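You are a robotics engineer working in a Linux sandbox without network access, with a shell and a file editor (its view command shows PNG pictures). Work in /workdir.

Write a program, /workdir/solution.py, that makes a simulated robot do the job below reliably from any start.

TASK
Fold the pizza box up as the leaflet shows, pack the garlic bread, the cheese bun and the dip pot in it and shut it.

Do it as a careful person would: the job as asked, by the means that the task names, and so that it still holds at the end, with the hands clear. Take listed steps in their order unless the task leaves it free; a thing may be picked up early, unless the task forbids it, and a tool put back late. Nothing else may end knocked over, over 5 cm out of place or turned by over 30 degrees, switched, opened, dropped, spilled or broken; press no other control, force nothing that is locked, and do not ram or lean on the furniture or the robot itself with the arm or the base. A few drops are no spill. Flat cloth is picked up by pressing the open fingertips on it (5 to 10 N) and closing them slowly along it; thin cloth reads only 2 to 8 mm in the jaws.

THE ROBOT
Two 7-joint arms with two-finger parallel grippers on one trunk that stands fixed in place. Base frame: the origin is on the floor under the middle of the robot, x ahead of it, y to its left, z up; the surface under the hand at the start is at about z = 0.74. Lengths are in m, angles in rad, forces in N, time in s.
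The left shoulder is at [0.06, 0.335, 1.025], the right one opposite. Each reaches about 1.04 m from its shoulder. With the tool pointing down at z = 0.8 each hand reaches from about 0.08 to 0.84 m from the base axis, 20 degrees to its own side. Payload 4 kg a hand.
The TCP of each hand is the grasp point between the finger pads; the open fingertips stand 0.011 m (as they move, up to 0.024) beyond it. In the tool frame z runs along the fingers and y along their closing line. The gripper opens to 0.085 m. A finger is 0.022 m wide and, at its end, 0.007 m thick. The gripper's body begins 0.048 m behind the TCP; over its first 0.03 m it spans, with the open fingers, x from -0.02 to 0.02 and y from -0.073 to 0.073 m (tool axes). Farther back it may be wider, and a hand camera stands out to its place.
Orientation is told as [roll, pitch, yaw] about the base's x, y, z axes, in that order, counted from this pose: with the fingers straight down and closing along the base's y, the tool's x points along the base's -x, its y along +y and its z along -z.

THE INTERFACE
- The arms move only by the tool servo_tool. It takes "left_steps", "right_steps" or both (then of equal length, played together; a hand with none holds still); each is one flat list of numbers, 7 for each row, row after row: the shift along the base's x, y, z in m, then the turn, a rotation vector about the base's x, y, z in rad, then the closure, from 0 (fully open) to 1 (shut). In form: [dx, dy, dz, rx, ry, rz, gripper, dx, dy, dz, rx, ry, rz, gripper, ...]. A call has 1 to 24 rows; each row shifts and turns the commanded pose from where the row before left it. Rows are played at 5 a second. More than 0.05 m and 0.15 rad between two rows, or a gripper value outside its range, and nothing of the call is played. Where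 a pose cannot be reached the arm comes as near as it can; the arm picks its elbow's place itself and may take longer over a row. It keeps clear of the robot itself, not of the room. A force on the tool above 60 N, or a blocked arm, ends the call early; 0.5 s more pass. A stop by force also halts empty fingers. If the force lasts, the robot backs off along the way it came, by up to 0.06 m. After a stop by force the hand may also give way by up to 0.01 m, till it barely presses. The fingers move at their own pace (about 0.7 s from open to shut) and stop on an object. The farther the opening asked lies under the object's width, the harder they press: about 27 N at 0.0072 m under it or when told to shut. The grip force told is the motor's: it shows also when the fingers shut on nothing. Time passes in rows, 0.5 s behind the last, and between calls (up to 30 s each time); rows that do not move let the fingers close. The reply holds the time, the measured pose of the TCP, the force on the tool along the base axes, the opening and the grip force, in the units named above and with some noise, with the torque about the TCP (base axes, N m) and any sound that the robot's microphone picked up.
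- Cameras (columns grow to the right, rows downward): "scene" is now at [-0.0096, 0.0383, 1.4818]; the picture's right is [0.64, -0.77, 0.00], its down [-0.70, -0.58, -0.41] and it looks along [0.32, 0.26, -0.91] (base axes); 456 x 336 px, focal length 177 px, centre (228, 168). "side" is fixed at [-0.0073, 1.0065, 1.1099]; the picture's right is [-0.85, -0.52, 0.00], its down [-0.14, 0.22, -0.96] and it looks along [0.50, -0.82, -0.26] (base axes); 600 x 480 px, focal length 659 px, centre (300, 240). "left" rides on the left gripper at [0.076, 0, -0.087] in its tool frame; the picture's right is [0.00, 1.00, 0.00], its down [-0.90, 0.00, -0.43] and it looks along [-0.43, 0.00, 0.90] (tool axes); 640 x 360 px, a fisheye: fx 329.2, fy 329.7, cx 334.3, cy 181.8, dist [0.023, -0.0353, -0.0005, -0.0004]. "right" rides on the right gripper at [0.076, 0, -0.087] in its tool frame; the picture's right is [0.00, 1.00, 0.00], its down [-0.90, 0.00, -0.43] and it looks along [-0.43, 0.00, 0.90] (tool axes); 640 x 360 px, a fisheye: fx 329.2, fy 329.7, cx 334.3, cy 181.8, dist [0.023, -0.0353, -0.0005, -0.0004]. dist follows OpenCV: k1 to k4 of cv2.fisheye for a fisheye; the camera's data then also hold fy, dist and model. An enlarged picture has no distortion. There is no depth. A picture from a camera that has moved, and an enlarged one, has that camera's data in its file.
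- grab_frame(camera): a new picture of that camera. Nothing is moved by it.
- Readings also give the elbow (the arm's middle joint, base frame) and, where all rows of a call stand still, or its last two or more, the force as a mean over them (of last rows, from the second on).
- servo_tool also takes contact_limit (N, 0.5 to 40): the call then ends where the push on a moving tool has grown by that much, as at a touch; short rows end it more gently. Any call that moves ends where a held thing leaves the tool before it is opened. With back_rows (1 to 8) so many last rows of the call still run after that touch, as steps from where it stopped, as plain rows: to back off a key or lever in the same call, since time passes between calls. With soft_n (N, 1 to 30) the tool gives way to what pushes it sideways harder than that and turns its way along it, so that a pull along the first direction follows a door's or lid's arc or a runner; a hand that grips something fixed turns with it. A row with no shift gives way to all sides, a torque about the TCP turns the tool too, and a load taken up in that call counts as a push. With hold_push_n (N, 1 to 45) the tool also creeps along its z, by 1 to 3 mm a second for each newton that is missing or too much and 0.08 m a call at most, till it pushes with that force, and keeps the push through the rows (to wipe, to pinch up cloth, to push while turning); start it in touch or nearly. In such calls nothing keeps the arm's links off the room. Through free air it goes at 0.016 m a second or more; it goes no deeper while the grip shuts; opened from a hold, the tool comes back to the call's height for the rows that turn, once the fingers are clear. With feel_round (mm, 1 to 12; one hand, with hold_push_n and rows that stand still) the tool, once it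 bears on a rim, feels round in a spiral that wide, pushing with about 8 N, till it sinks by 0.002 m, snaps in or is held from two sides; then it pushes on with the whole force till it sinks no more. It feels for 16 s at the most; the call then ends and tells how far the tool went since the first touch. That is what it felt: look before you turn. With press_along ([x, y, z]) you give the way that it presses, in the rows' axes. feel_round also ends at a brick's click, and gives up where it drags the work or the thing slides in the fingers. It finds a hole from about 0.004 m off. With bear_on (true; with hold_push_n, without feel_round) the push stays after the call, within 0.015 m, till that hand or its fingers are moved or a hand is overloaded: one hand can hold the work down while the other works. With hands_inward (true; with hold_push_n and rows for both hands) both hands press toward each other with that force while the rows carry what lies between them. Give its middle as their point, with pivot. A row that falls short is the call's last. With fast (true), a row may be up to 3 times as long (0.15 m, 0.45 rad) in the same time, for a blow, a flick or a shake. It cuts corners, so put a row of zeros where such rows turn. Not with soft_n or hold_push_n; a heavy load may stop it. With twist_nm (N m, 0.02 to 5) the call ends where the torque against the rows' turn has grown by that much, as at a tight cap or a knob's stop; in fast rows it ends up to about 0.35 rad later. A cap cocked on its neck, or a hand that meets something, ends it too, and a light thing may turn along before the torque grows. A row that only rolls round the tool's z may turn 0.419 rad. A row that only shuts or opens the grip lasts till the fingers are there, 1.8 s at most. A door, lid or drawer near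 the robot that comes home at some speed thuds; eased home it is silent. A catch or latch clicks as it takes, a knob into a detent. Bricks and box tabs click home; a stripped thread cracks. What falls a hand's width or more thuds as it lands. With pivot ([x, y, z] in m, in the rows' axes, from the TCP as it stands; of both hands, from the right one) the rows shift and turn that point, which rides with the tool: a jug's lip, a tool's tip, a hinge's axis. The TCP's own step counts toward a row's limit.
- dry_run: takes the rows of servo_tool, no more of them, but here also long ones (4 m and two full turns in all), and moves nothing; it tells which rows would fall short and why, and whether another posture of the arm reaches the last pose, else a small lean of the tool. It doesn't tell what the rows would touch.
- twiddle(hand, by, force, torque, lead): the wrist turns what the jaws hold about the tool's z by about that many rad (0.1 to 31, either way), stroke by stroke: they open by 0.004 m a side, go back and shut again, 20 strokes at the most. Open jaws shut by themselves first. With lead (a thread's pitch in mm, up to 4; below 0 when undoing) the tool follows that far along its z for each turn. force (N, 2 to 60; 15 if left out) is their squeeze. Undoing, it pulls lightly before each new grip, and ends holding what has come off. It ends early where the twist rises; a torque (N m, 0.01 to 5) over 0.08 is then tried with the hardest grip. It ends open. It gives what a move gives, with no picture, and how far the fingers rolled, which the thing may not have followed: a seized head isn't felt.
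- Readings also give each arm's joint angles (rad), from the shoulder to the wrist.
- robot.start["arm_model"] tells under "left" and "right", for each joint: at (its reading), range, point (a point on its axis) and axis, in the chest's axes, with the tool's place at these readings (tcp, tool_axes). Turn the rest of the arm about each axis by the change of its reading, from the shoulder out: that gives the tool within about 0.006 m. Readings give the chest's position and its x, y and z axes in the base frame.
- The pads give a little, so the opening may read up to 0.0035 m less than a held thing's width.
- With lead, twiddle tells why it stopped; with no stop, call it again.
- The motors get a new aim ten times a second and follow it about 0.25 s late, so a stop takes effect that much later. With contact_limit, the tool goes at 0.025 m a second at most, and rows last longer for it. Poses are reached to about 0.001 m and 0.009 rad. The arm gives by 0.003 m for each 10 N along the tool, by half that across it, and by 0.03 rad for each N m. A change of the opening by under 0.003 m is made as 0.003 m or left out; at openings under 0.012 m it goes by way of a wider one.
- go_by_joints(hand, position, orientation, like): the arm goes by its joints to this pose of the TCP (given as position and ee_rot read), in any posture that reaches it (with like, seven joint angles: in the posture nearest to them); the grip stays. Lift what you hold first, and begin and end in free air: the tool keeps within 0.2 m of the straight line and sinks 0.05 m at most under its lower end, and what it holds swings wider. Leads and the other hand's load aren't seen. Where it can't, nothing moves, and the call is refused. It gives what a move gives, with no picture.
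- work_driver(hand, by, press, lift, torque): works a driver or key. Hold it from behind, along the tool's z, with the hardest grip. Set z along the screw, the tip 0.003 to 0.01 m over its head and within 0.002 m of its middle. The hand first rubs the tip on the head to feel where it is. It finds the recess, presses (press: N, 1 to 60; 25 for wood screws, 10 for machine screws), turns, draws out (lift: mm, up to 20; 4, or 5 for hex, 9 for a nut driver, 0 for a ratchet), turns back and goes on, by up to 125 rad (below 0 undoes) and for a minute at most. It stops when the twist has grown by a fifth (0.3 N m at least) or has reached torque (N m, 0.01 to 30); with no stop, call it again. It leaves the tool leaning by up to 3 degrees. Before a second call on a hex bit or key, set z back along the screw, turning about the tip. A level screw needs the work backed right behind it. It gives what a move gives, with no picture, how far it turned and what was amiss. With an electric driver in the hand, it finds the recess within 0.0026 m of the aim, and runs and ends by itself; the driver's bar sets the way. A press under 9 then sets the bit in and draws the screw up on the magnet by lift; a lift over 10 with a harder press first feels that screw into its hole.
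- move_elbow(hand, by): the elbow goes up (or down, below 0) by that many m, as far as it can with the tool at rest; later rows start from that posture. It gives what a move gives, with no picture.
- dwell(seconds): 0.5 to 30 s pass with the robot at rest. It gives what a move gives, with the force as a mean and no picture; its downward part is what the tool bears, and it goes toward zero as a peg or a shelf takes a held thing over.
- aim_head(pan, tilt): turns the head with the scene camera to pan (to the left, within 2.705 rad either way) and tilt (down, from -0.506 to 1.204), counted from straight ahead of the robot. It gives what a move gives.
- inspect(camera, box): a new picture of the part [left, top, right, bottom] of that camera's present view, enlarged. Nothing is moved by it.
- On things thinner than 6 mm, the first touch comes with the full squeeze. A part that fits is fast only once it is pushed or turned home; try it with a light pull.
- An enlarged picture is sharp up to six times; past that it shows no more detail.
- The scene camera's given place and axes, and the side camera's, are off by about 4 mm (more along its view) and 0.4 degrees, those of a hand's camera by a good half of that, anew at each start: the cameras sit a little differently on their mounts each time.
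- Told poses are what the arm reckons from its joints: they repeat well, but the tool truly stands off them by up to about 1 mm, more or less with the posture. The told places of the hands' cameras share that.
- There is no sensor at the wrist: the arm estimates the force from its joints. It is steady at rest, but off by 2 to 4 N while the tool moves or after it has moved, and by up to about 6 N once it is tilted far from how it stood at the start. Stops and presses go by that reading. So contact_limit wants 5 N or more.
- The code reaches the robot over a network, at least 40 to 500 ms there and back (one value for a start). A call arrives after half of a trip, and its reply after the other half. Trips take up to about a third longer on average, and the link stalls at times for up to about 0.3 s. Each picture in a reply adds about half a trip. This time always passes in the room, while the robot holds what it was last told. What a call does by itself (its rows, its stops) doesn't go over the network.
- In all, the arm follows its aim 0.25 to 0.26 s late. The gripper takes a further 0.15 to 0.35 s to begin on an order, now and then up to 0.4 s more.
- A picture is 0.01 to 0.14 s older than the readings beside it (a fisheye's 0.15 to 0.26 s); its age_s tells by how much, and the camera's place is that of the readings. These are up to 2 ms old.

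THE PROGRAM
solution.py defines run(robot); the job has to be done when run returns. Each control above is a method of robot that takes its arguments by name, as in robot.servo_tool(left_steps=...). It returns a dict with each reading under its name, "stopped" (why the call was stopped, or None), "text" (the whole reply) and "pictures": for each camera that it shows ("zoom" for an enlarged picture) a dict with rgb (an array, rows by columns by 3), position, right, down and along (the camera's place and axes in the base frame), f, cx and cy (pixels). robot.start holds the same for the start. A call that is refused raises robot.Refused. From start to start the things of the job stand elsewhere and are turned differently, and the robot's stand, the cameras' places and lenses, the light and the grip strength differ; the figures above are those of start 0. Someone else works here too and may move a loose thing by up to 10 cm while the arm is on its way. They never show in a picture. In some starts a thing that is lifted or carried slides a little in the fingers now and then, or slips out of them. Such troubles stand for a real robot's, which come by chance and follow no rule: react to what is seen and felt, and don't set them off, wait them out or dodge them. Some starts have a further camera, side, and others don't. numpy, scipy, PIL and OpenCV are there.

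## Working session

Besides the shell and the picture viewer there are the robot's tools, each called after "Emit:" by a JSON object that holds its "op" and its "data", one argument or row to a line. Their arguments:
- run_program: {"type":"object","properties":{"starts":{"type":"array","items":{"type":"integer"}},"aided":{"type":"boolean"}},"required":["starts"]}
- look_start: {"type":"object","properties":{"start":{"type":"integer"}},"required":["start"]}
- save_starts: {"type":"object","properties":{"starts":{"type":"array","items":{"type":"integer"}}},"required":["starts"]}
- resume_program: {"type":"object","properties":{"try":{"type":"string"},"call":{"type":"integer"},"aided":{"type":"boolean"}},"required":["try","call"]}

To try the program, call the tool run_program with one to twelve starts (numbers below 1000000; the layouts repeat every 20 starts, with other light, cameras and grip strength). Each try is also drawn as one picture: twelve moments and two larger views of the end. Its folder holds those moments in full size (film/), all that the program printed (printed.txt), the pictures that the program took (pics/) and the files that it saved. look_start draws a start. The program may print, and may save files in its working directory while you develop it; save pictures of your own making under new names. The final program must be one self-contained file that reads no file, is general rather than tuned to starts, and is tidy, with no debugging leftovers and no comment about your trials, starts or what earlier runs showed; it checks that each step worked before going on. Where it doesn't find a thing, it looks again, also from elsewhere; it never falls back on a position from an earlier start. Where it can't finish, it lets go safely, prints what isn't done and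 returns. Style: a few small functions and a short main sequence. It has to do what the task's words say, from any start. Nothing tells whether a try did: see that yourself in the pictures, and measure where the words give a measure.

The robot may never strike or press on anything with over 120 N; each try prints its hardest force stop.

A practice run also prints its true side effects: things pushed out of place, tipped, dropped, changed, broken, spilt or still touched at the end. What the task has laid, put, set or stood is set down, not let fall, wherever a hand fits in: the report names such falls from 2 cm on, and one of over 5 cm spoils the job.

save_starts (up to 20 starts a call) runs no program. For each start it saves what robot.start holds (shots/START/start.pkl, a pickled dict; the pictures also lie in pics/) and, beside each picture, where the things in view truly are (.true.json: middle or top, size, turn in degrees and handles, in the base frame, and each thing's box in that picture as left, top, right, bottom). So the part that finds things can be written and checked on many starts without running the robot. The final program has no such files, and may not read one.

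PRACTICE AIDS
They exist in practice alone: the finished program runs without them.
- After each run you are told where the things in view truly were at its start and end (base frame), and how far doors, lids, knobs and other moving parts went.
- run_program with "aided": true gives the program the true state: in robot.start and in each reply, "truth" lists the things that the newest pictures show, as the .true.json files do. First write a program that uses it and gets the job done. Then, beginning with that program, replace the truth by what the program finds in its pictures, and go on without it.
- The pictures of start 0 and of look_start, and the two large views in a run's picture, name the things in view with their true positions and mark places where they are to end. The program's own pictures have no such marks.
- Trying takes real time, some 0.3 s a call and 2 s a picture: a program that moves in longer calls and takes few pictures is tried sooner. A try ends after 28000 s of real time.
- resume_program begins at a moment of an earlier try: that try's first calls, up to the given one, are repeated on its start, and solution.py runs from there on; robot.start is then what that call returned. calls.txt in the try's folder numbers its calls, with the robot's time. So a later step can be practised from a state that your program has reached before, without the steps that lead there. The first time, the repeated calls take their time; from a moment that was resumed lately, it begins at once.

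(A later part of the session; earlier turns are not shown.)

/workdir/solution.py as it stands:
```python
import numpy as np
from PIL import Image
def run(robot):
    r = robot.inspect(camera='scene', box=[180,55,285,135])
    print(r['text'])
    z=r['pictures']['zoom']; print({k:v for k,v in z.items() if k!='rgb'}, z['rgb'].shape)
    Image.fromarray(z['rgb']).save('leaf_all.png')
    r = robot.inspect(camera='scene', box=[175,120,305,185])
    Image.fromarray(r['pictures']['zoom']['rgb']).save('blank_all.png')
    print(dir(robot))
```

```bash
cd /workdir && ls -R runs | head -40; cat runs/002_start5/calls.txt
```

```text
runs:
002_start5

runs/002_start5:
blank_all.png
calls.txt
film
film.png
leaf_all.png
pics
printed.txt
solution.py

runs/002_start5/film:
00_0s.png
01_0s.png
02_0s.png
03_0s.png
04_0s.png
05_0s.png
06_0s.png
07_0s.png
08_0s.png
09_0s.png
10_0s.png
11_0s.png

runs/002_start5/pics:
000_left.json
000_left.png
000_right.json
000_right.png
000_scene.json
000_scene.png
000_side.json
000_side.png
001_zoom.json
001_zoom.png
002_zoom.json
002_zoom.png
1 0.1 s inspect
2 0.3 s inspect
```

View /workdir/runs/002_start5/film.png

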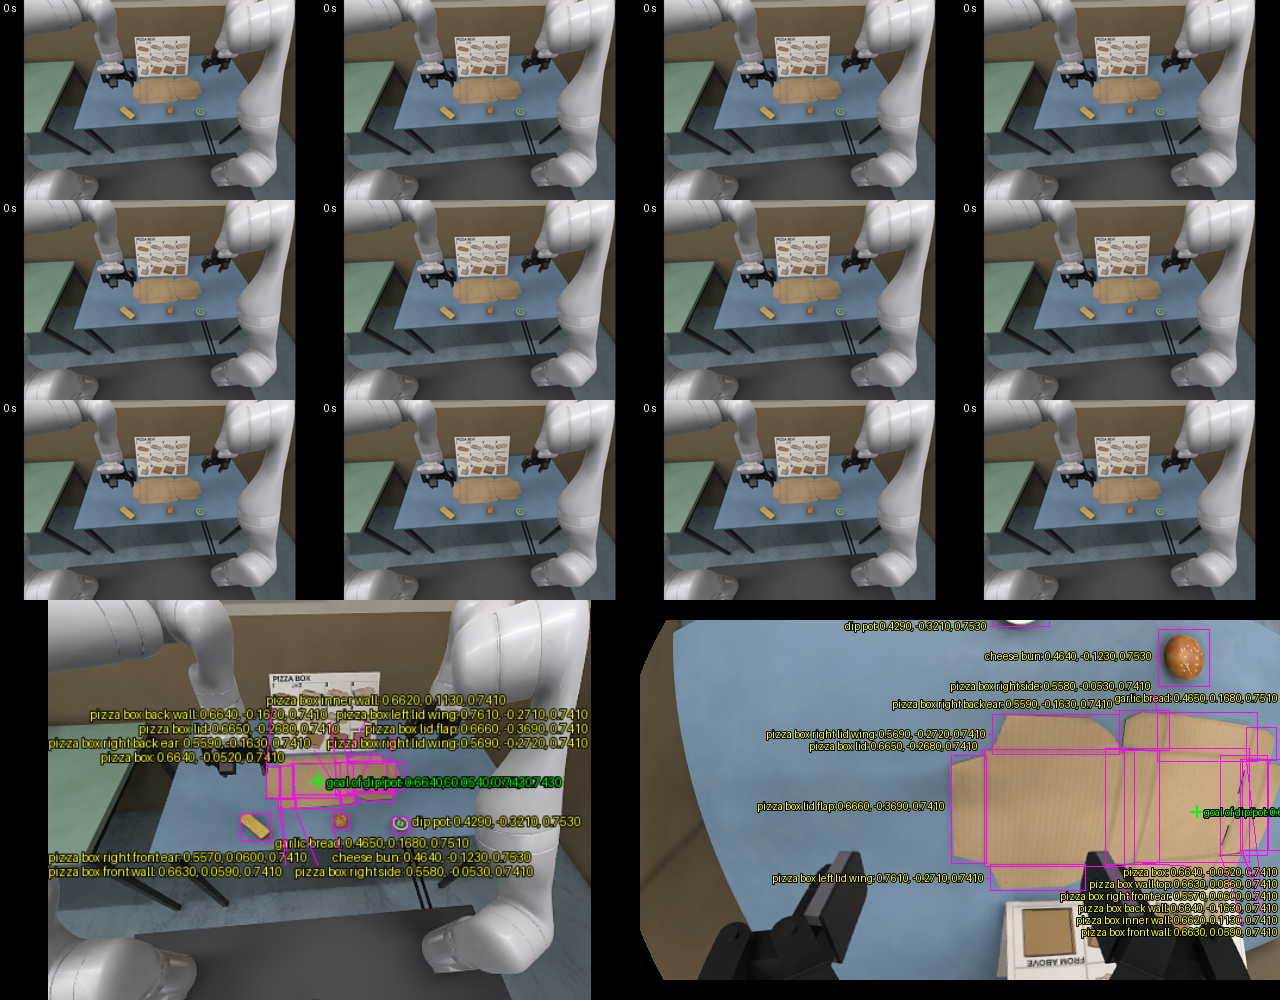

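```bash
cd /workdir && python3 -c "
from PIL import Image
a=Image.open('runs/002_start5/leaf_all.png');b=Image.open('runs/002_start5/blank_all.png')
W=Image.new('RGB',(1824,672)); W.paste(a.resize((912,672),Image.LANCZOS),(0,0)); W.paste(b.resize((912,672),Image.LANCZOS),(912,0)); W.save('dev/t.png')"; cat shots/16/pics/*.true.json | python3 -c "
import sys,re
s=sys.stdin.read(); i=s.find('leaflet'); print(s[i-20:i+300])"
```

```text
0, 154]}, {"name": "leaflet", "centre": [0.714, -0.157, 0.873], "size": [0.42, 0.193, 0.265], "yaw": -96.0, "tilt": 0, "foot_top_z": [0.74, 1.005], "box": [-19, 206, 346, 498]}, {"name": "pizza box left back ear", "centre": [0.496, -0.26, 0.741], "handles": [[0.481, -0.277, 0.741]], "moves": "turns", "axis": [-0.97, 0.
```

View /workdir/dev/t.png

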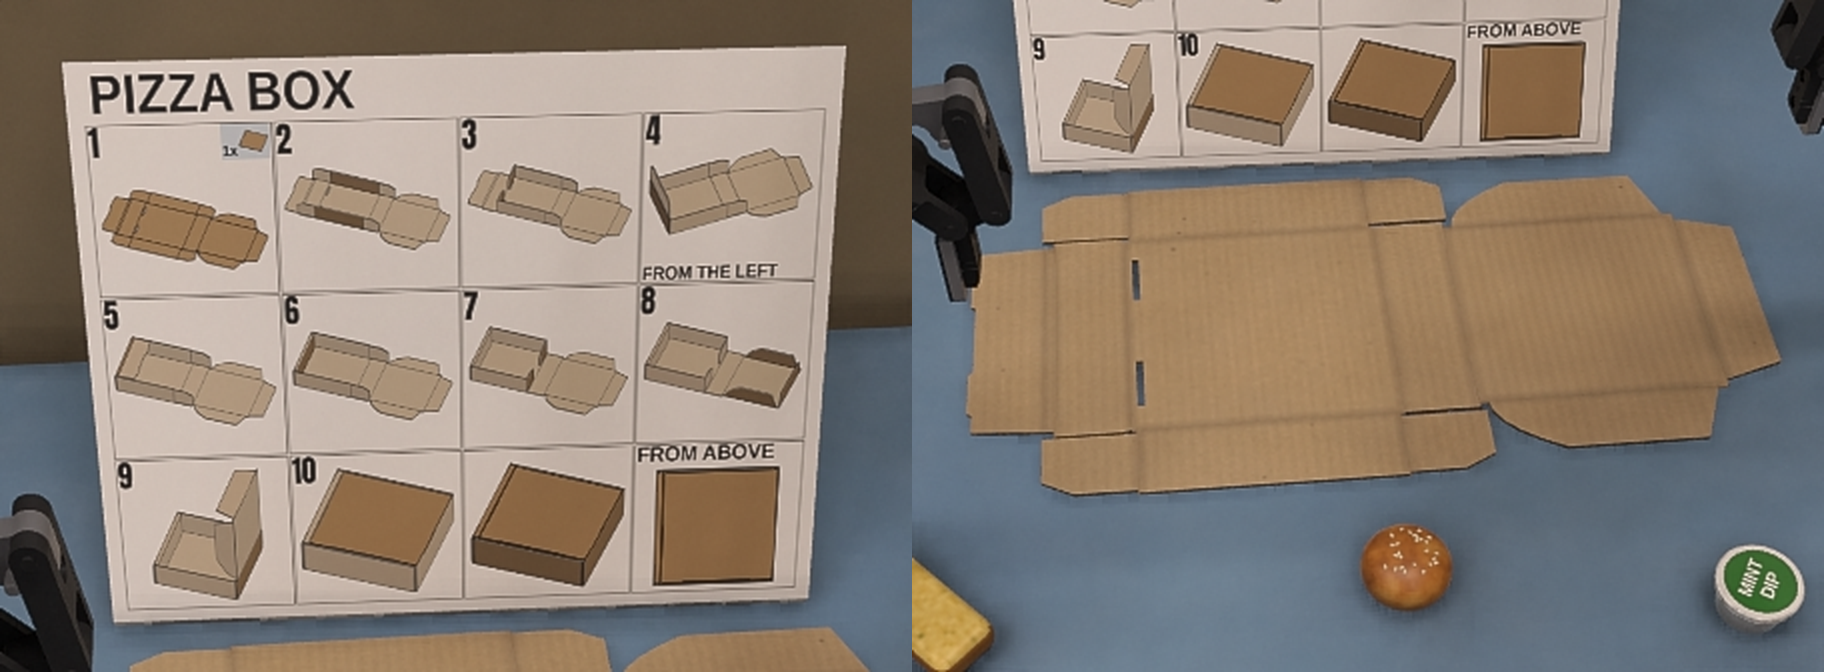

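```bash
cd /workdir && cat > dev/lib0.py <<'E'
import numpy as np, cv2
from PIL import Image
from scipy.spatial.transform import Rotation as Rot
R0 = np.diag([-1.0, 1.0, -1.0])
def rot_of(rpy): return Rot.from_euler('xyz', rpy).as_matrix() @ R0
class Bot:
    def __init__(s, robot):
        s.r = robot; s.last = dict(robot.start)
        s.p = {h: np.array(s.last[h+'_position']) for h in ('left','right')}
        s.R = {h: rot_of(s.last[h+'_ee_rot']) for h in ('left','right')}
        s.g = {'left':0.0,'right':0.0}
    def move(s, h, p, R=None, g=None, step=0.04, **kw):
        R = s.R[h] if R is None else R
        g = s.g[h] if g is None else g
        d = np.array(p)-s.p[h]; w = Rot.from_matrix(R@s.R[h].T).as_rotvec()
        n = int(max(1,np.ceil(np.linalg.norm(d)/step), np.ceil(np.linalg.norm(w)/0.12)))
        row = list(d/n)+list(w/n)+[g]
        while n>0:
            k=min(n,24); n-=k
            s.last = s.r.servo_tool(**{h+'_steps':[float(v) for v in row*k]}, **kw)
        s.p[h]=np.array(p,float); s.R[h]=R; s.g[h]=g
        return s.last
E
cat dev/lib0.py > solution.py; cat >> solution.py <<'E'
def run(robot):
    b=Bot(robot)
    for i,box in enumerate([[185,72,235,108],[228,70,280,106],[186,92,236,128],[228,92,280,128]]):
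        robot.inspect(camera='scene', box=box)
    # camera straight down over the blank
    tilt=np.arctan2(0.43,0.90)
    R=Rot.from_rotvec([0,tilt,0]).as_matrix()@R0
    def campose(c): return np.array(c)-R@np.array([0.076,0,-0.087])
    b.move('right',[0.5,-0.45,1.0])
    r=b.move('left',campose([0.62,0.04,1.0]),R)
    print(r['text']); print(r.keys()); print(r['pictures'].keys()); print(r.get('truth'))
    robot.grab_frame(camera='left')
    for box in ([170,80,490,260],[320,20,640,200],[320,160,640,340],[0,20,320,200],[0,160,320,340]):
        robot.inspect(camera='left',box=box)
    r=b.move('left',[0.35,0.4,1.0],R0)
    r=b.move('right',campose([0.62,-0.25,1.0]),R)
    robot.grab_frame(camera='right')
    for box in ([170,80,490,260],[320,20,640,200],[320,160,640,340],[0,20,320,200],[0,160,320,340]):
        robot.inspect(camera='right',box=box)
    r=b.move('right',[0.45,-0.45,0.85],R0)
    robot.grab_frame(camera='side')
    r=b.move('right',[0.45,-0.45,0.85],R0,g=1.0)
    print(r['text'])
    robot.grab_frame(camera='right')
    robot.grab_frame(camera='side')
E
```

```text
(no output)
```

Emit:
{"op": "run_program", "data": {
  "starts": [5],
  "aided": true
}}

```text
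start 5: the program ran to its end; ended at 18 s after 25 calls; force stops 0; side effects: none; picture: runs/003_start5/film.png
truly, at the start (base frame, m): pizza box middle [0.664, -0.052, 0.741], turned -180.0 degrees; garlic bread middle [0.465, 0.168, 0.751], turned 45.0 degrees; pizza box inside top [0.664, -0.054, 0.743], turned -180.0 degrees; cheese bun middle [0.464, -0.123, 0.753], turned 86.0 degrees; dip pot middle [0.429, -0.321, 0.753], turned -31.0 degrees; pizza box right lid wing middle [0.569, -0.272, 0.741], turned to 0.0 degrees (shut 90.0, open 0.0); pizza box lid flap middle [0.666, -0.369, 0.741], turned to 0.0 degrees (shut 90.0, open 0.0); pizza box lid middle [0.665, -0.268, 0.741], turned to 0.0 degrees (shut 90.0, open 0.0); pizza box right back ear middle [0.559, -0.163, 0.741], turned to 0.0 degrees (shut 90.0, open 0.0); pizza box right front ear middle [0.557, 0.06, 0.741], turned to -0.0 degrees (shut 90.0, open 0.0); pizza box left lid wing middle [0.761, -0.271, 0.741], turned to 0.0 degrees (shut 90.0, open 0.0); pizza box back wall middle [0.664, -0.163, 0.741], turned to -0.0 degrees (shut 90.0, open 0.0); pizza box right side middle [0.558, -0.053, 0.741], turned to 0.0 degrees (shut 90.0, open 0.0); pizza box inner wall middle [0.662, 0.113, 0.741], turned to 0.0 degrees (shut 90.0, open 0.0); pizza box wall top middle [0.663, 0.086, 0.741], turned to -0.0 degrees (shut 90.0, open 0.0); pizza box front wall middle [0.663, 0.059, 0.741], turned to -0.0 degrees (shut 90.0, open 0.0)
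truly, at the end (base frame, m): pizza box middle [0.664, -0.052, 0.741], turned -180.0 degrees; garlic bread middle [0.465, 0.168, 0.751], turned 45.0 degrees; pizza box inside top [0.664, -0.054, 0.743], turned -180.0 degrees; cheese bun middle [0.464, -0.123, 0.753], turned 86.0 degrees; dip pot middle [0.429, -0.321, 0.753], turned -31.0 degrees; pizza box right lid wing middle [0.569, -0.272, 0.741], turned to 0.0 degrees (shut 90.0, open 0.0); pizza box lid flap middle [0.666, -0.369, 0.741], turned to 0.0 degrees (shut 90.0, open 0.0); pizza box lid middle [0.665, -0.268, 0.741], turned to 0.0 degrees (shut 90.0, open 0.0); pizza box right back ear middle [0.559, -0.163, 0.741], turned to 0.0 degrees (shut 90.0, open 0.0); pizza box left lid wing middle [0.761, -0.271, 0.741], turned to 0.0 degrees (shut 90.0, open 0.0); pizza box back wall middle [0.664, -0.163, 0.741], turned to -0.0 degrees (shut 90.0, open 0.0); pizza box right side middle [0.558, -0.053, 0.741], turned to 0.0 degrees (shut 90.0, open 0.0)
truly, parts that move: pizza box right lid wing turns from 90 (shut) to 0 (open) degrees: 0 at the start, 0 to 0 on the way, 0 at the end; pizza box lid flap turns from 90 (shut) to 0 (open) degrees: 0 at the start, 0 to 0 on the way, 0 at the end; pizza box lid turns from 90 (shut) to 0 (open) degrees: 0 at the start, 0 to 0 on the way, 0 at the end; pizza box right back ear turns from 90 (shut) to 0 (open) degrees: 0 at the start, 0 to 0 on the way, 0 at the end; pizza box right front ear turns from 90 (shut) to 0 (open) degrees: -0 at the start, -0 to -0 on the way, -0 at the end; pizza box left lid wing turns from 90 (shut) to 0 (open) degrees: 0 at the start, 0 to 0 on the way, 0 at the end; pizza box back wall turns from 90 (shut) to 0 (open) degrees: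 -0 at the start, -0 to -0 on the way, -0 at the end; pizza box right side turns from 90 (shut) to 0 (open) degrees: 0 at the start, 0 to 0 on the way, 0 at the end
, 0.113, 0.741], 'handles': [[0.662, 0.129, 0.741]], 'moves': 'turns', 'axis': [1.0, 0.01, 0.0], 'pivot': [0.663, 0.09, 0.741], 'now': 0.0, 'shut_open': [90.0, 0.0]}, {'name': 'pizza box right side', 'centre': [0.558, -0.053, 0.741], 'moves': 'turns', 'axis': [-0.01, 1.0, 0.0], 'pivot': [0.582, -0.052, 0.741], 'now': 0.0, 'shut_open': [90.0, 0.0]}, {'name': 'pizza box left front ear', 'centre': [0.768, 0.061, 0.741], 'handles': [[0.758, 0.084, 0.741]], 'moves': 'turns', 'axis': [1.0, 0.01, 0.0], 'pivot': [0.769, 0.032, 0.741], 'now': -0.0, 'shut_open': [90.0, 0.0]}, {'name': 'pizza box left side', 'centre': [0.769, -0.051, 0.741], 'moves': 'turns', 'axis': [0.01, -1.0, 0.0], 'pivot': [0.745, -0.051, 0.741], 'now': 0.0, 'shut_open': [90.0, 0.0]}, {'name': 'pizza box right back ear', 'centre': [0.559, -0.163, 0.741], 'handles': [[0.563, -0.183, 0.741]], 'moves': 'turns', 'axis': [-1.0, -0.01, 0.0], 'pivot': [0.558, -0.136, 0.741], 'now': 0.0, 'shut_open': [90.0, 0.0]}, {'name': 'pizza box back wall', 'centre': [0.664, -0.163, 0.741], 'moves': 'turns', 'axis': [-1.0, -0.01, 0.0], 'pivot': [0.664, -0.138, 0.741], 'now': -0.0, 'shut_open': [90.0, 0.0]}, {'name': 'pizza box lid flap', 'centre': [0.666, -0.369, 0.741], 'handles': [[0.666, -0.381, 0.741]], 'moves': 'turns', 'axis': [-1.0, -0.01, 0.0], 'pivot': [0.666, -0.349, 0.741], 'now': 0.0, 'shut_open': [90.0, 0.0]}, {'name': 'pizza box right lid wing', 'centre': [0.569, -0.272, 0.741], 'handles': [[0.556, -0.283, 0.741]], 'moves': 'turns', 'axis': [-0.01, 1.0, 0.0], 'pivot': [0.588, -0.269, 0.741], 'now': 0.0, 'shut_open': [90.0, 0.0]}]
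clock: 18.1
left_position: [0.3061, 0.4192, 1.0332]
left_ee_rot: [0.0, -0.092, -0.002]
left_contact_force: [0.1, -0.8, -1.1]
left_mean force: [-0.01, -0.82, -1.09]
left_moment: [0.28, 0.1, 0.05]
left_opening: 0.0853
left_grasp_force: 0.0
left_joint angles: [-1.943, 0.468, -2.039, 2.019, 0.447, 1.278, 2.902]
left_elbow: [-0.0212, 0.4969, 1.4029]
right_position: [0.4382, -0.4644, 0.858]
right_ee_rot: [-0.003, -0.038, -0.002]
right_contact_force: [0.2, -0.9, -1.8]
right_mean force: [0.1, -0.96, -1.7]
right_moment: [0.19, -0.1, 0.1]
right_opening: 0.0
right_grasp_force: 24.2
right_joint angles: [0.339, 0.62, 1.012, 1.998, -0.717, 0.883, -2.079]
right_elbow: [0.2969, -0.2549, 1.364]
right joints allow a turn about the tool's z of: [1.396, -6.283]
chest position: [-0.0002, -0.0, 1.0247]
chest axes: [[1.0, 0.0, 0.0], [0.0, 1.0, 0.0], [0.0, 0.0, 1.0]]
head pan, tilt: [-0.084, 0.935]
```

```bash
cd /workdir && cut -c1-400 runs/003_start5/printed.txt | head -40; cat runs/003_start5/calls.txt; ls runs/003_start5/pics | grep png | tr '\n' ' '; python3 -c "
from PIL import Image
W=Image.new('RGB',(1824,1344))
for i in range(4): W.paste(Image.open(f'runs/003_start5/pics/00{i+1}_zoom.png').resize((912,672),Image.LANCZOS),((i%2)*912,(i//2)*672))
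W.save('dev/t.png')"
```

```text
clock: 4.5
left_position: [0.6077, 0.0593, 0.9208]
left_ee_rot: [0.003, 0.354, 0.002]
left_contact_force: [0.2, -1.9, -0.7]
left_moment: [0.19, 0.17, -0.11]
left_opening: 0.0853
left_grasp_force: 0.0
left_joint angles: [0.377, 1.26, -0.236, 0.14, 0.073, 2.07, 2.679]
left_elbow: [0.4339, 0.188, 1.155]
left hand out of reach, approached as far as the arm can: row 7 (row 7: joint 6 at its end (1 is at the shoulder); short by 0.022 m and 0.035 rad)
right_position: [0.5, -0.4505, 1.0002]
right_ee_rot: [0.0, 0.0, 0.0]
right_contact_force: [-1.0, -0.8, -1.0]
right_moment: [0.06, -0.19, 0.0]
right_opening: 0.0853
right_grasp_force: 0.0
right_joint angles: [0.332, 0.494, 0.935, 1.545, -0.405, 1.311, -2.489]
right_elbow: [0.2551, -0.2708, 1.3931]
left joints allow a turn about the tool's z of: [0.349, -5.76]
chest position: [-0.0002, -0.0, 1.0247]
chest axes: [[1.0, 0.0, 0.0], [0.0, 1.0, 0.0], [0.0, 0.0, 1.0]]
head pan, tilt: [-0.084, 0.935]
dict_keys(['stopped', 'text', 'clock', 'left_position', 'left_ee_rot', 'left_contact_force', 'left_moment', 'left_opening', 'left_grasp_force', 'left_joint angles', 'left_elbow', 'left hand out of reach, approached as far as the arm can', 'right_position', 'right_ee_rot', 'right_contact_force', 'right_moment', 'right_opening', 'right_grasp_force', 'right_joint angles', 'right_elbow', "left joints 
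dict_keys([])
[{'name': 'pizza box', 'centre': [0.664, -0.052, 0.741], 'size': [0.163, 0.173, 0.003], 'yaw': -180.0, 'tilt': 0, 'foot_top_z': [0.74, 0.743]}, {'name': 'garlic bread', 'centre': [0.465, 0.168, 0.751], 'size': [0.118, 0.042, 0.022], 'yaw': 45.0, 'tilt': 0, 'foot_top_z': [0.74, 0.762]}, {'name': 'pizza box inside', 'top': [0.664, -0.054, 0.743], 'size': [0.136, 0.136], 'yaw': -180.0}, {'name': 'che
clock: 18.1
left_position: [0.3061, 0.4192, 1.0332]
left_ee_rot: [0.0, -0.092, -0.002]
left_contact_force: [0.1, -0.8, -1.1]
left_mean force: [-0.01, -0.82, -1.09]
left_moment: [0.28, 0.1, 0.05]
left_opening: 0.0853
left_grasp_force: 0.0
left_joint angles: [-1.943, 0.468, -2.039, 2.019, 0.447, 1.278, 2.902]
left_elbow: [-0.0212, 0.4969, 1.4029]
right_position: [0.4382, -0.4644, 0.858]
right_ee_rot: [-0.003, -0.038, -0.002]
right_contact_force: [0.2, -0.9, -1.8]
right_mean force: [0.1, -0.96, -1.7]
right_moment: [0.19, -0.1, 0.1]
1 0.1 s inspect
2 0.2 s inspect
3 0.3 s inspect
4 0.5 s inspect
5 1.7 s servo_tool
6 4.5 s servo_tool
7 4.5 s grab_frame
8 4.7 s inspect
9 4.8 s inspect
10 4.9 s inspect
11 5.0 s inspect
12 5.2 s inspect
13 10.4 s servo_tool
14 13.0 s servo_tool
15 13.0 s grab_frame
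16 13.2 s inspect
17 13.3 s inspect
18 13.4 s inspect
19 13.5 s inspect
20 13.7 s inspect
21 16.2 s servo_tool
22 16.3 s grab_frame
23 18.1 s servo_tool
24 18.2 s grab_frame
25 18.3 s grab_frame
000_left.png 000_right.png 000_scene.png 000_side.png 001_zoom.png 002_zoom.png 003_zoom.png 004_zoom.png 007_left.png 008_zoom.png 009_zoom.png 010_zoom.png 011_zoom.png 013_zoom.png 017_right.png 018_zoom.png 019_zoom.png 020_zoom.png 021_zoom.png 022_zoom.png 025_side.png 027_right.png 028_side.png 
```

View /workdir/dev/t.png

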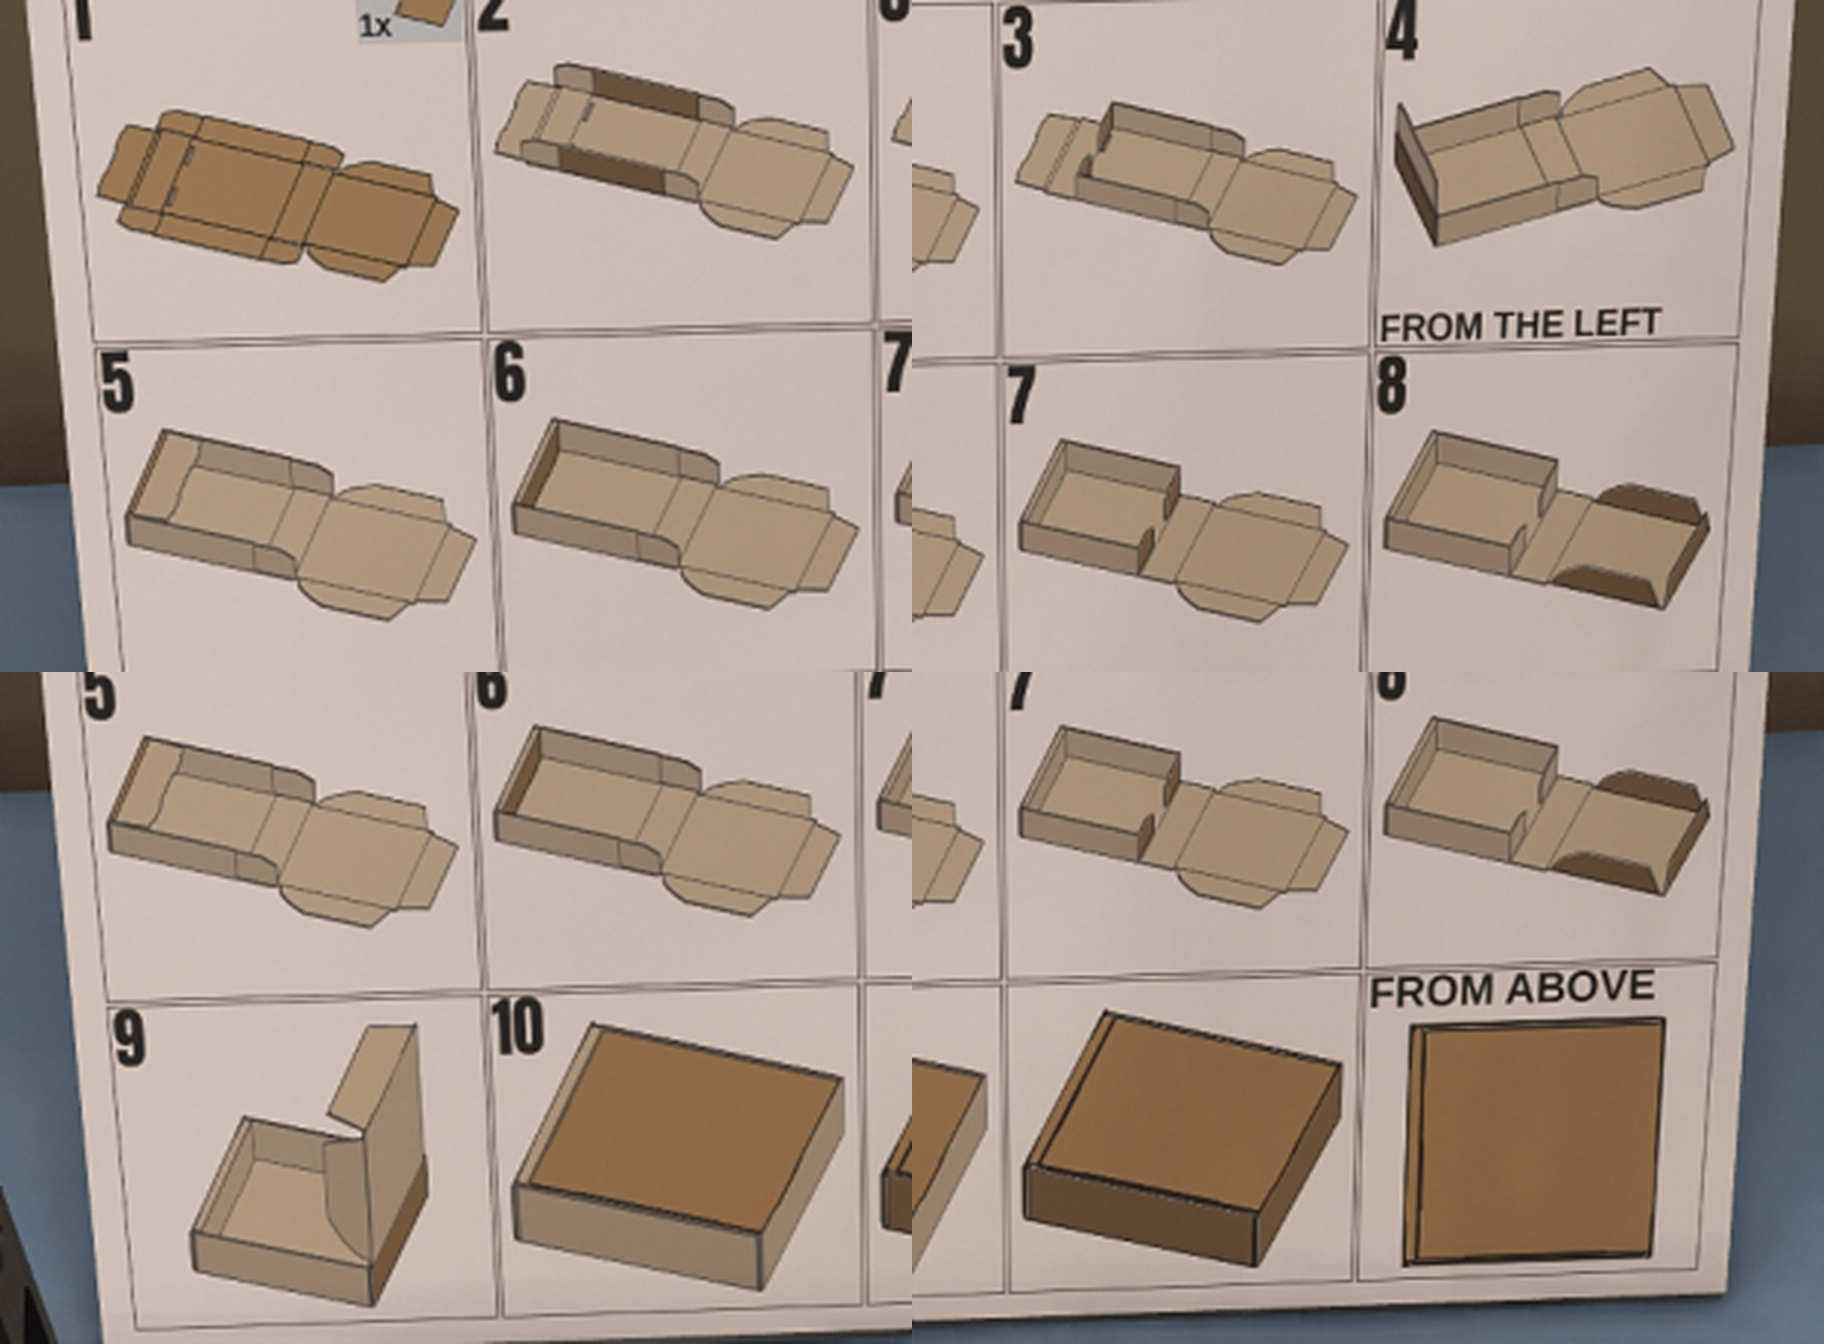

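```bash
cd /workdir && cat > dev/geo.py <<'E'
import numpy as np, cv2, json
from PIL import Image
def load(path):
    d=json.load(open(path.replace('.png','.json'))); d['rgb']=np.array(Image.open(path).convert('RGB')); return d
def project(pic,P):
    P=np.asarray(P,float)-np.asarray(pic['position'])
    x=P@np.asarray(pic['right']); y=P@np.asarray(pic['down']); z=P@np.asarray(pic['along'])
    if pic.get('dist') is not None:
        r=np.hypot(x,y); th=np.arctan2(r,z); k=pic['dist']
        td=th*(1+k[0]*th**2+k[1]*th**4+k[2]*th**6+k[3]*th**8); s=td/np.maximum(r,1e-9)
        return np.stack([pic['f']*x*s+pic['cx'],pic.get('fy',pic['f'])*y*s+pic['cy']],-1)
    return np.stack([pic['f']*x/z+pic['cx'],pic.get('fy',pic['f'])*y/z+pic['cy']],-1)
def ortho(pic,c,yaw,ext,res,z=0.743):
    # image x = box y (long axis), image y = box x
    xs=np.arange(ext[0],ext[1],res); ys=np.arange(ext[2],ext[3],res)
    Y,X=np.meshgrid(ys,xs)
    ca,sa=np.cos(yaw),np.sin(yaw)
    P=np.stack([c[0]+ca*X-sa*Y,c[1]+sa*X+ca*Y,np.full_like(X,z)],-1)
    uv=project(pic,P).astype(np.float32)-0.5
    return cv2.remap(pic['rgb'],uv[...,0],uv[...,1],cv2.INTER_CUBIC)
E
python3 -c "
import sys; sys.path.insert(0,'dev')
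from geo import *
d='runs/003_start5/pics/'
ims=[]
for n in ['007_left','017_right']:
    p=load(d+n+'.png'); print({k:v for k,v in p.items() if k!='rgb'})
    o=ortho(p,[0.664,-0.052],np.radians(-179.6),[-0.15,0.15,-0.22,0.36],0.000333)
    for v in np.arange(-0.2,0.36,0.05): cv2.line(o,(int((v+0.22)/0.000333),0),(int((v+0.22)/0.000333),15),(255,255,0),1); cv2.putText(o,'%.2f'%v,(int((v+0.22)/0.000333),28),0,0.5,(255,255,0))
    for v in np.arange(-0.15,0.15,0.05): cv2.line(o,(0,int((v+0.15)/0.000333)),(15,int((v+0.15)/0.000333)),(255,255,0),1)
    ims.append(o)
Image.fromarray(np.vstack(ims)).save('dev/t.png')
a=Image.open(d+'027_right.png'); b=Image.open(d+'028_side.png'); c=Image.open(d+'025_side.png')
W=Image.new('RGB',(1840,480)); W.paste(a,(0,0)); W.paste(b,(640,0)); W.paste(c,(1240,0)); W.save('dev/t2.png')
"
```

```text
{'position': [0.5662, 0.0596, 1.0281], 'right': [-0.0017, 1.0, 0.0028], 'down': [0.9959, 0.0014, 0.0898], 'along': [0.0898, 0.0029, -0.9959], 'f': 329.2, 'cx': 334.3, 'cy': 181.8, 'fy': 329.7, 'dist': [0.023, -0.0353, -0.0005, -0.0004], 'model': 'fisheye', 'age_s': 0.205}
{'position': [0.6049, -0.2643, 1.0055], 'right': [-0.0028, 1.0, -0.003], 'down': [0.9993, 0.0029, 0.0372], 'along': [0.0372, -0.003, -0.9993], 'f': 329.2, 'cx': 334.3, 'cy': 181.8, 'fy': 329.7, 'dist': [0.023, -0.0353, -0.0005, -0.0004], 'model': 'fisheye', 'age_s': 0.246}
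```

View /workdir/dev/t.png

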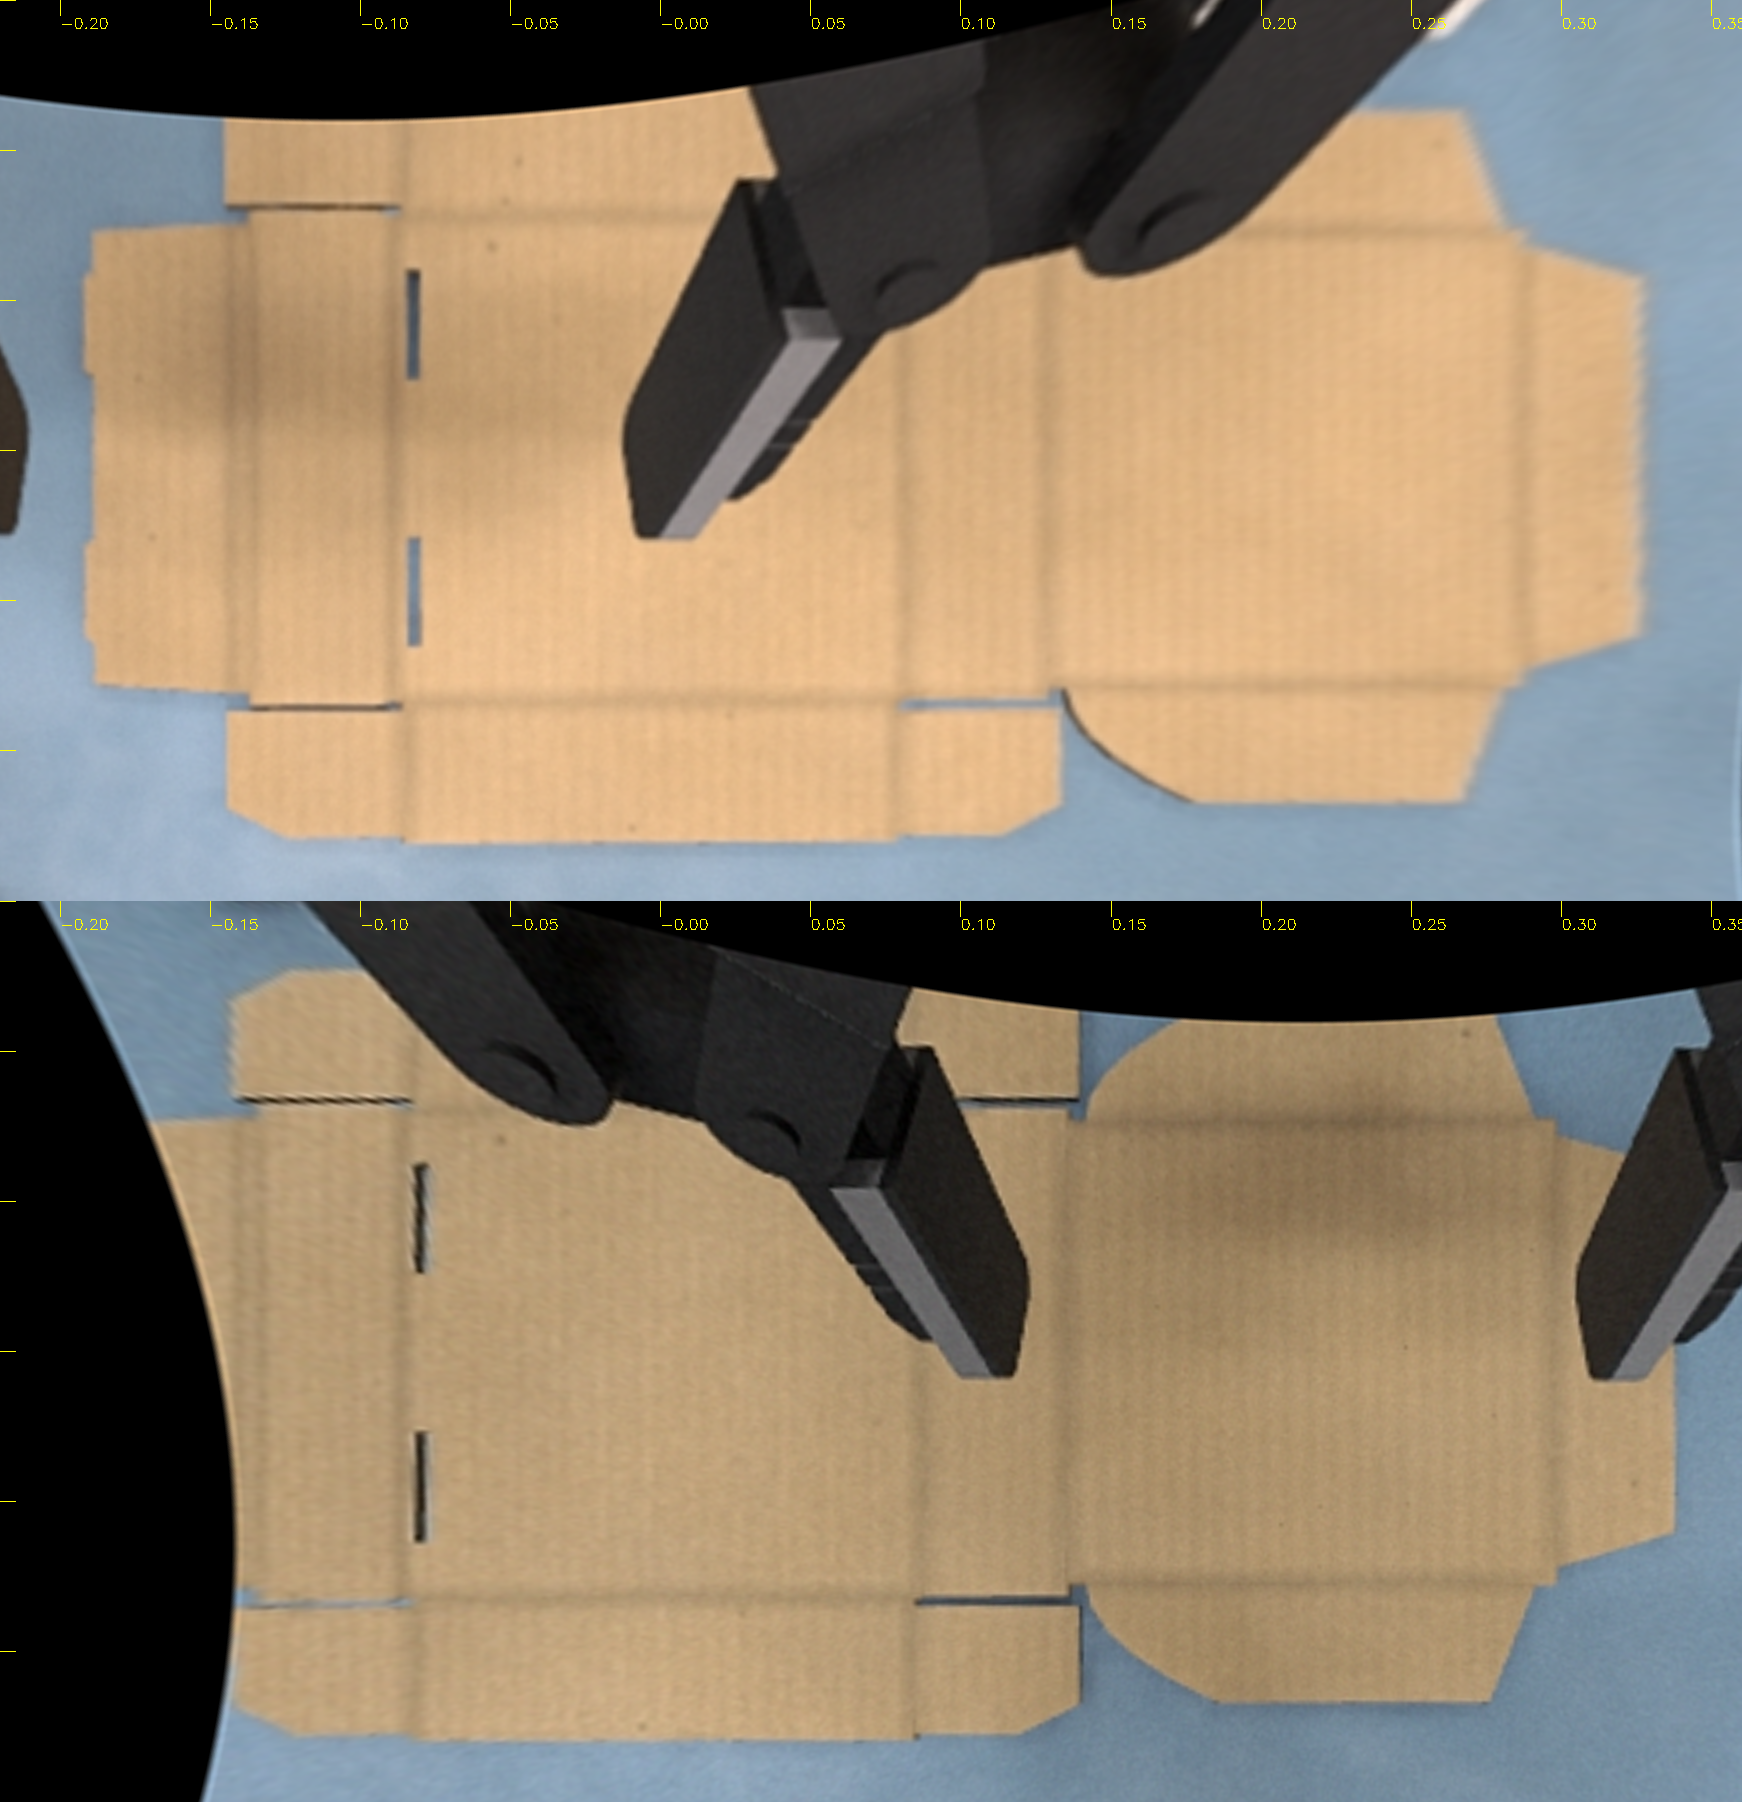

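View /workdir/dev/t2.png

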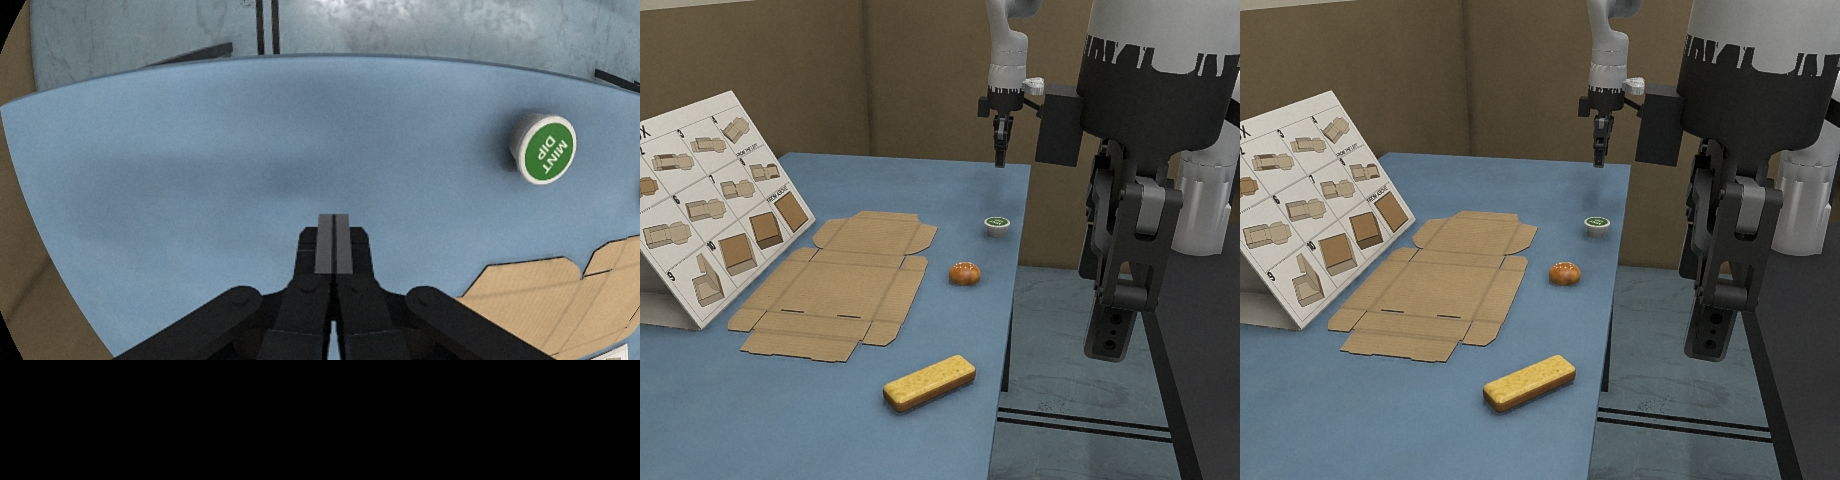

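```bash
cd /workdir && pip list 2>/dev/null | head -40; which gcc g++; cat > dev/geom_avg.py <<'E'
import json, numpy as np, collections
acc=collections.defaultdict(list)
for s in range(20):
    T={}
    for c in ['scene','right','left','side']:
        for t in json.load(open(f'shots/{s}/pics/000_{c}.true.json'))['things']: T[t['name']]=t
    if 'pizza box lid flap' not in T or 'pizza box inner wall' not in T: continue
    a=np.array(T['pizza box lid flap']['handles'][0][:2]); b=np.array(T['pizza box inner wall']['handles'][0][:2])
    ey=(a-b)/np.linalg.norm(a-b); ex=np.array([ey[1],-ey[0]]); c=np.array(T['pizza box']['centre'][:2])
    for n,t in T.items():
        if not n.startswith('pizza box'): continue
        for k in ('centre','pivot','top'):
            if k in t: p=np.array(t[k][:2])-c; acc[n,k].append([p@ex,p@ey])
        if 'handles' in t: p=np.array(t['handles'][0][:2])-c; acc[n,'handle'].append([p@ex,p@ey])
for k in sorted(acc): print(k,len(acc[k]),np.round(np.mean(acc[k],0)*1000,1),np.round(np.std(acc[k],0)*1000,1))
E
python3 dev/geom_avg.py
python3 -c "
from PIL import Image
a=Image.open('runs/003_start5/pics/028_side.png').crop((300,0,600,380)).resize((750,950),Image.LANCZOS)
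b=Image.open('shots/0/pics/000_side.png').crop((0,0,240,240)).resize((950,950),Image.LANCZOS)
W=Image.new('RGB',(1700,950)); W.paste(a,(0,0)); W.paste(b,(750,0)); W=W.point(lambda v:int(255*(v/255)**0.6)); W.save('dev/t.png')"
```

```text
('pizza box', 'centre') 18 [0. 0.] [0. 0.]
('pizza box back wall', 'centre') 16 [1.000e-01 1.109e+02] [0.4 0.4]
('pizza box back wall', 'pivot') 16 [ 0.2 86.7] [0.4 0.5]
('pizza box front wall', 'centre') 14 [   0.2 -110.6] [0.4 0.4]
('pizza box front wall', 'pivot') 14 [  0.1 -86.6] [0.3 0.3]
('pizza box inner wall', 'centre') 18 [-1.000e-01 -1.652e+02] [0.4 0.4]
('pizza box inner wall', 'handle') 18 [ 1.000e-01 -1.807e+02] [0.3 0.4]
('pizza box inner wall', 'pivot') 18 [   0.  -141.4] [0.4 0.4]
('pizza box inside', 'top') 18 [0.1 1.8] [0.3 0.5]
('pizza box left back ear', 'centre') 8 [-105.3  110.4] [0.2 0.5]
('pizza box left back ear', 'handle') 8 [-95.6 130.8] [0.4 0.4]
('pizza box left back ear', 'pivot') 8 [-106.1   83.4] [0.3 0.4]
('pizza box left front ear', 'centre') 10 [-105.5 -112.2] [0.5 0.5]
('pizza box left front ear', 'handle') 10 [ -95.8 -135. ] [0.4 0.4]
('pizza box left front ear', 'pivot') 10 [-106.2  -83. ] [0.5 0.5]
('pizza box left lid wing', 'centre') 13 [-95.5 219.6] [0.4 0.5]
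('pizza box left lid wing', 'handle') 13 [-109.   230.5] [0.5 0.3]
('pizza box left lid wing', 'pivot') 13 [-76.8 216.6] [0.4 0.4]
('pizza box left side', 'centre') 6 [-105.4   -0. ] [0.3 0.3]
('pizza box left side', 'pivot') 6 [-81.2  -0. ] [0.3 0.2]
('pizza box lid', 'centre') 18 [1.000e-01 2.164e+02] [0.4 0.4]
('pizza box lid', 'pivot') 18 [  0.2 134.5] [0.4 0.5]
('pizza box lid flap', 'centre') 18 [1.000e-01 3.172e+02] [0.4 0.4]
('pizza box lid flap', 'handle') 18 [1.000e-01 3.298e+02] [0.3 0.5]
('pizza box lid flap', 'pivot') 18 [1.000e-01 2.978e+02] [0.4 0.5]
('pizza box right back ear', 'centre') 15 [105.5 110.2] [0.5 0.3]
('pizza box right back ear', 'handle') 15 [101.3 130.8] [0.4 0.4]
('pizza box right back ear', 'pivot') 15 [106.3  83.3] [0.4 0.4]
('pizza box right front ear', 'centre') 15 [ 105.4 -112.4] [0.4 0.6]
('pizza box right front ear', 'handle') 15 [ 101.3 -135.3] [0.5 0.5]
('pizza box right front ear', 'pivot') 15 [106.3 -83.3] [0.3 0.5]
('pizza box right lid wing', 'centre') 17 [ 95.8 219.5] [0.4 0.4]
('pizza box right lid wing', 'handle') 17 [109.2 230.4] [0.3 0.3]
('pizza box right lid wing', 'pivot') 17 [ 77.2 216.5] [0.3 0.3]
('pizza box right side', 'centre') 13 [105.7   0. ] [0.4 0.4]
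('pizza box right side', 'pivot') 13 [81.6 -0. ] [0.5 0.4]
('pizza box wall top', 'centre') 17 [ 1.000e-01 -1.382e+02] [0.3 0.4]
('pizza box wall top', 'pivot') 17 [-1.000e-01 -1.345e+02] [0.3 0.4]which: no gcc in (/usr/local/sbin:/usr/local/bin:/usr/sbin:/usr/bin:/sbin:/bin)
which: no g++ in (/usr/local/sbin:/usr/local/bin:/usr/sbin:/usr/bin:/sbin:/bin)
```

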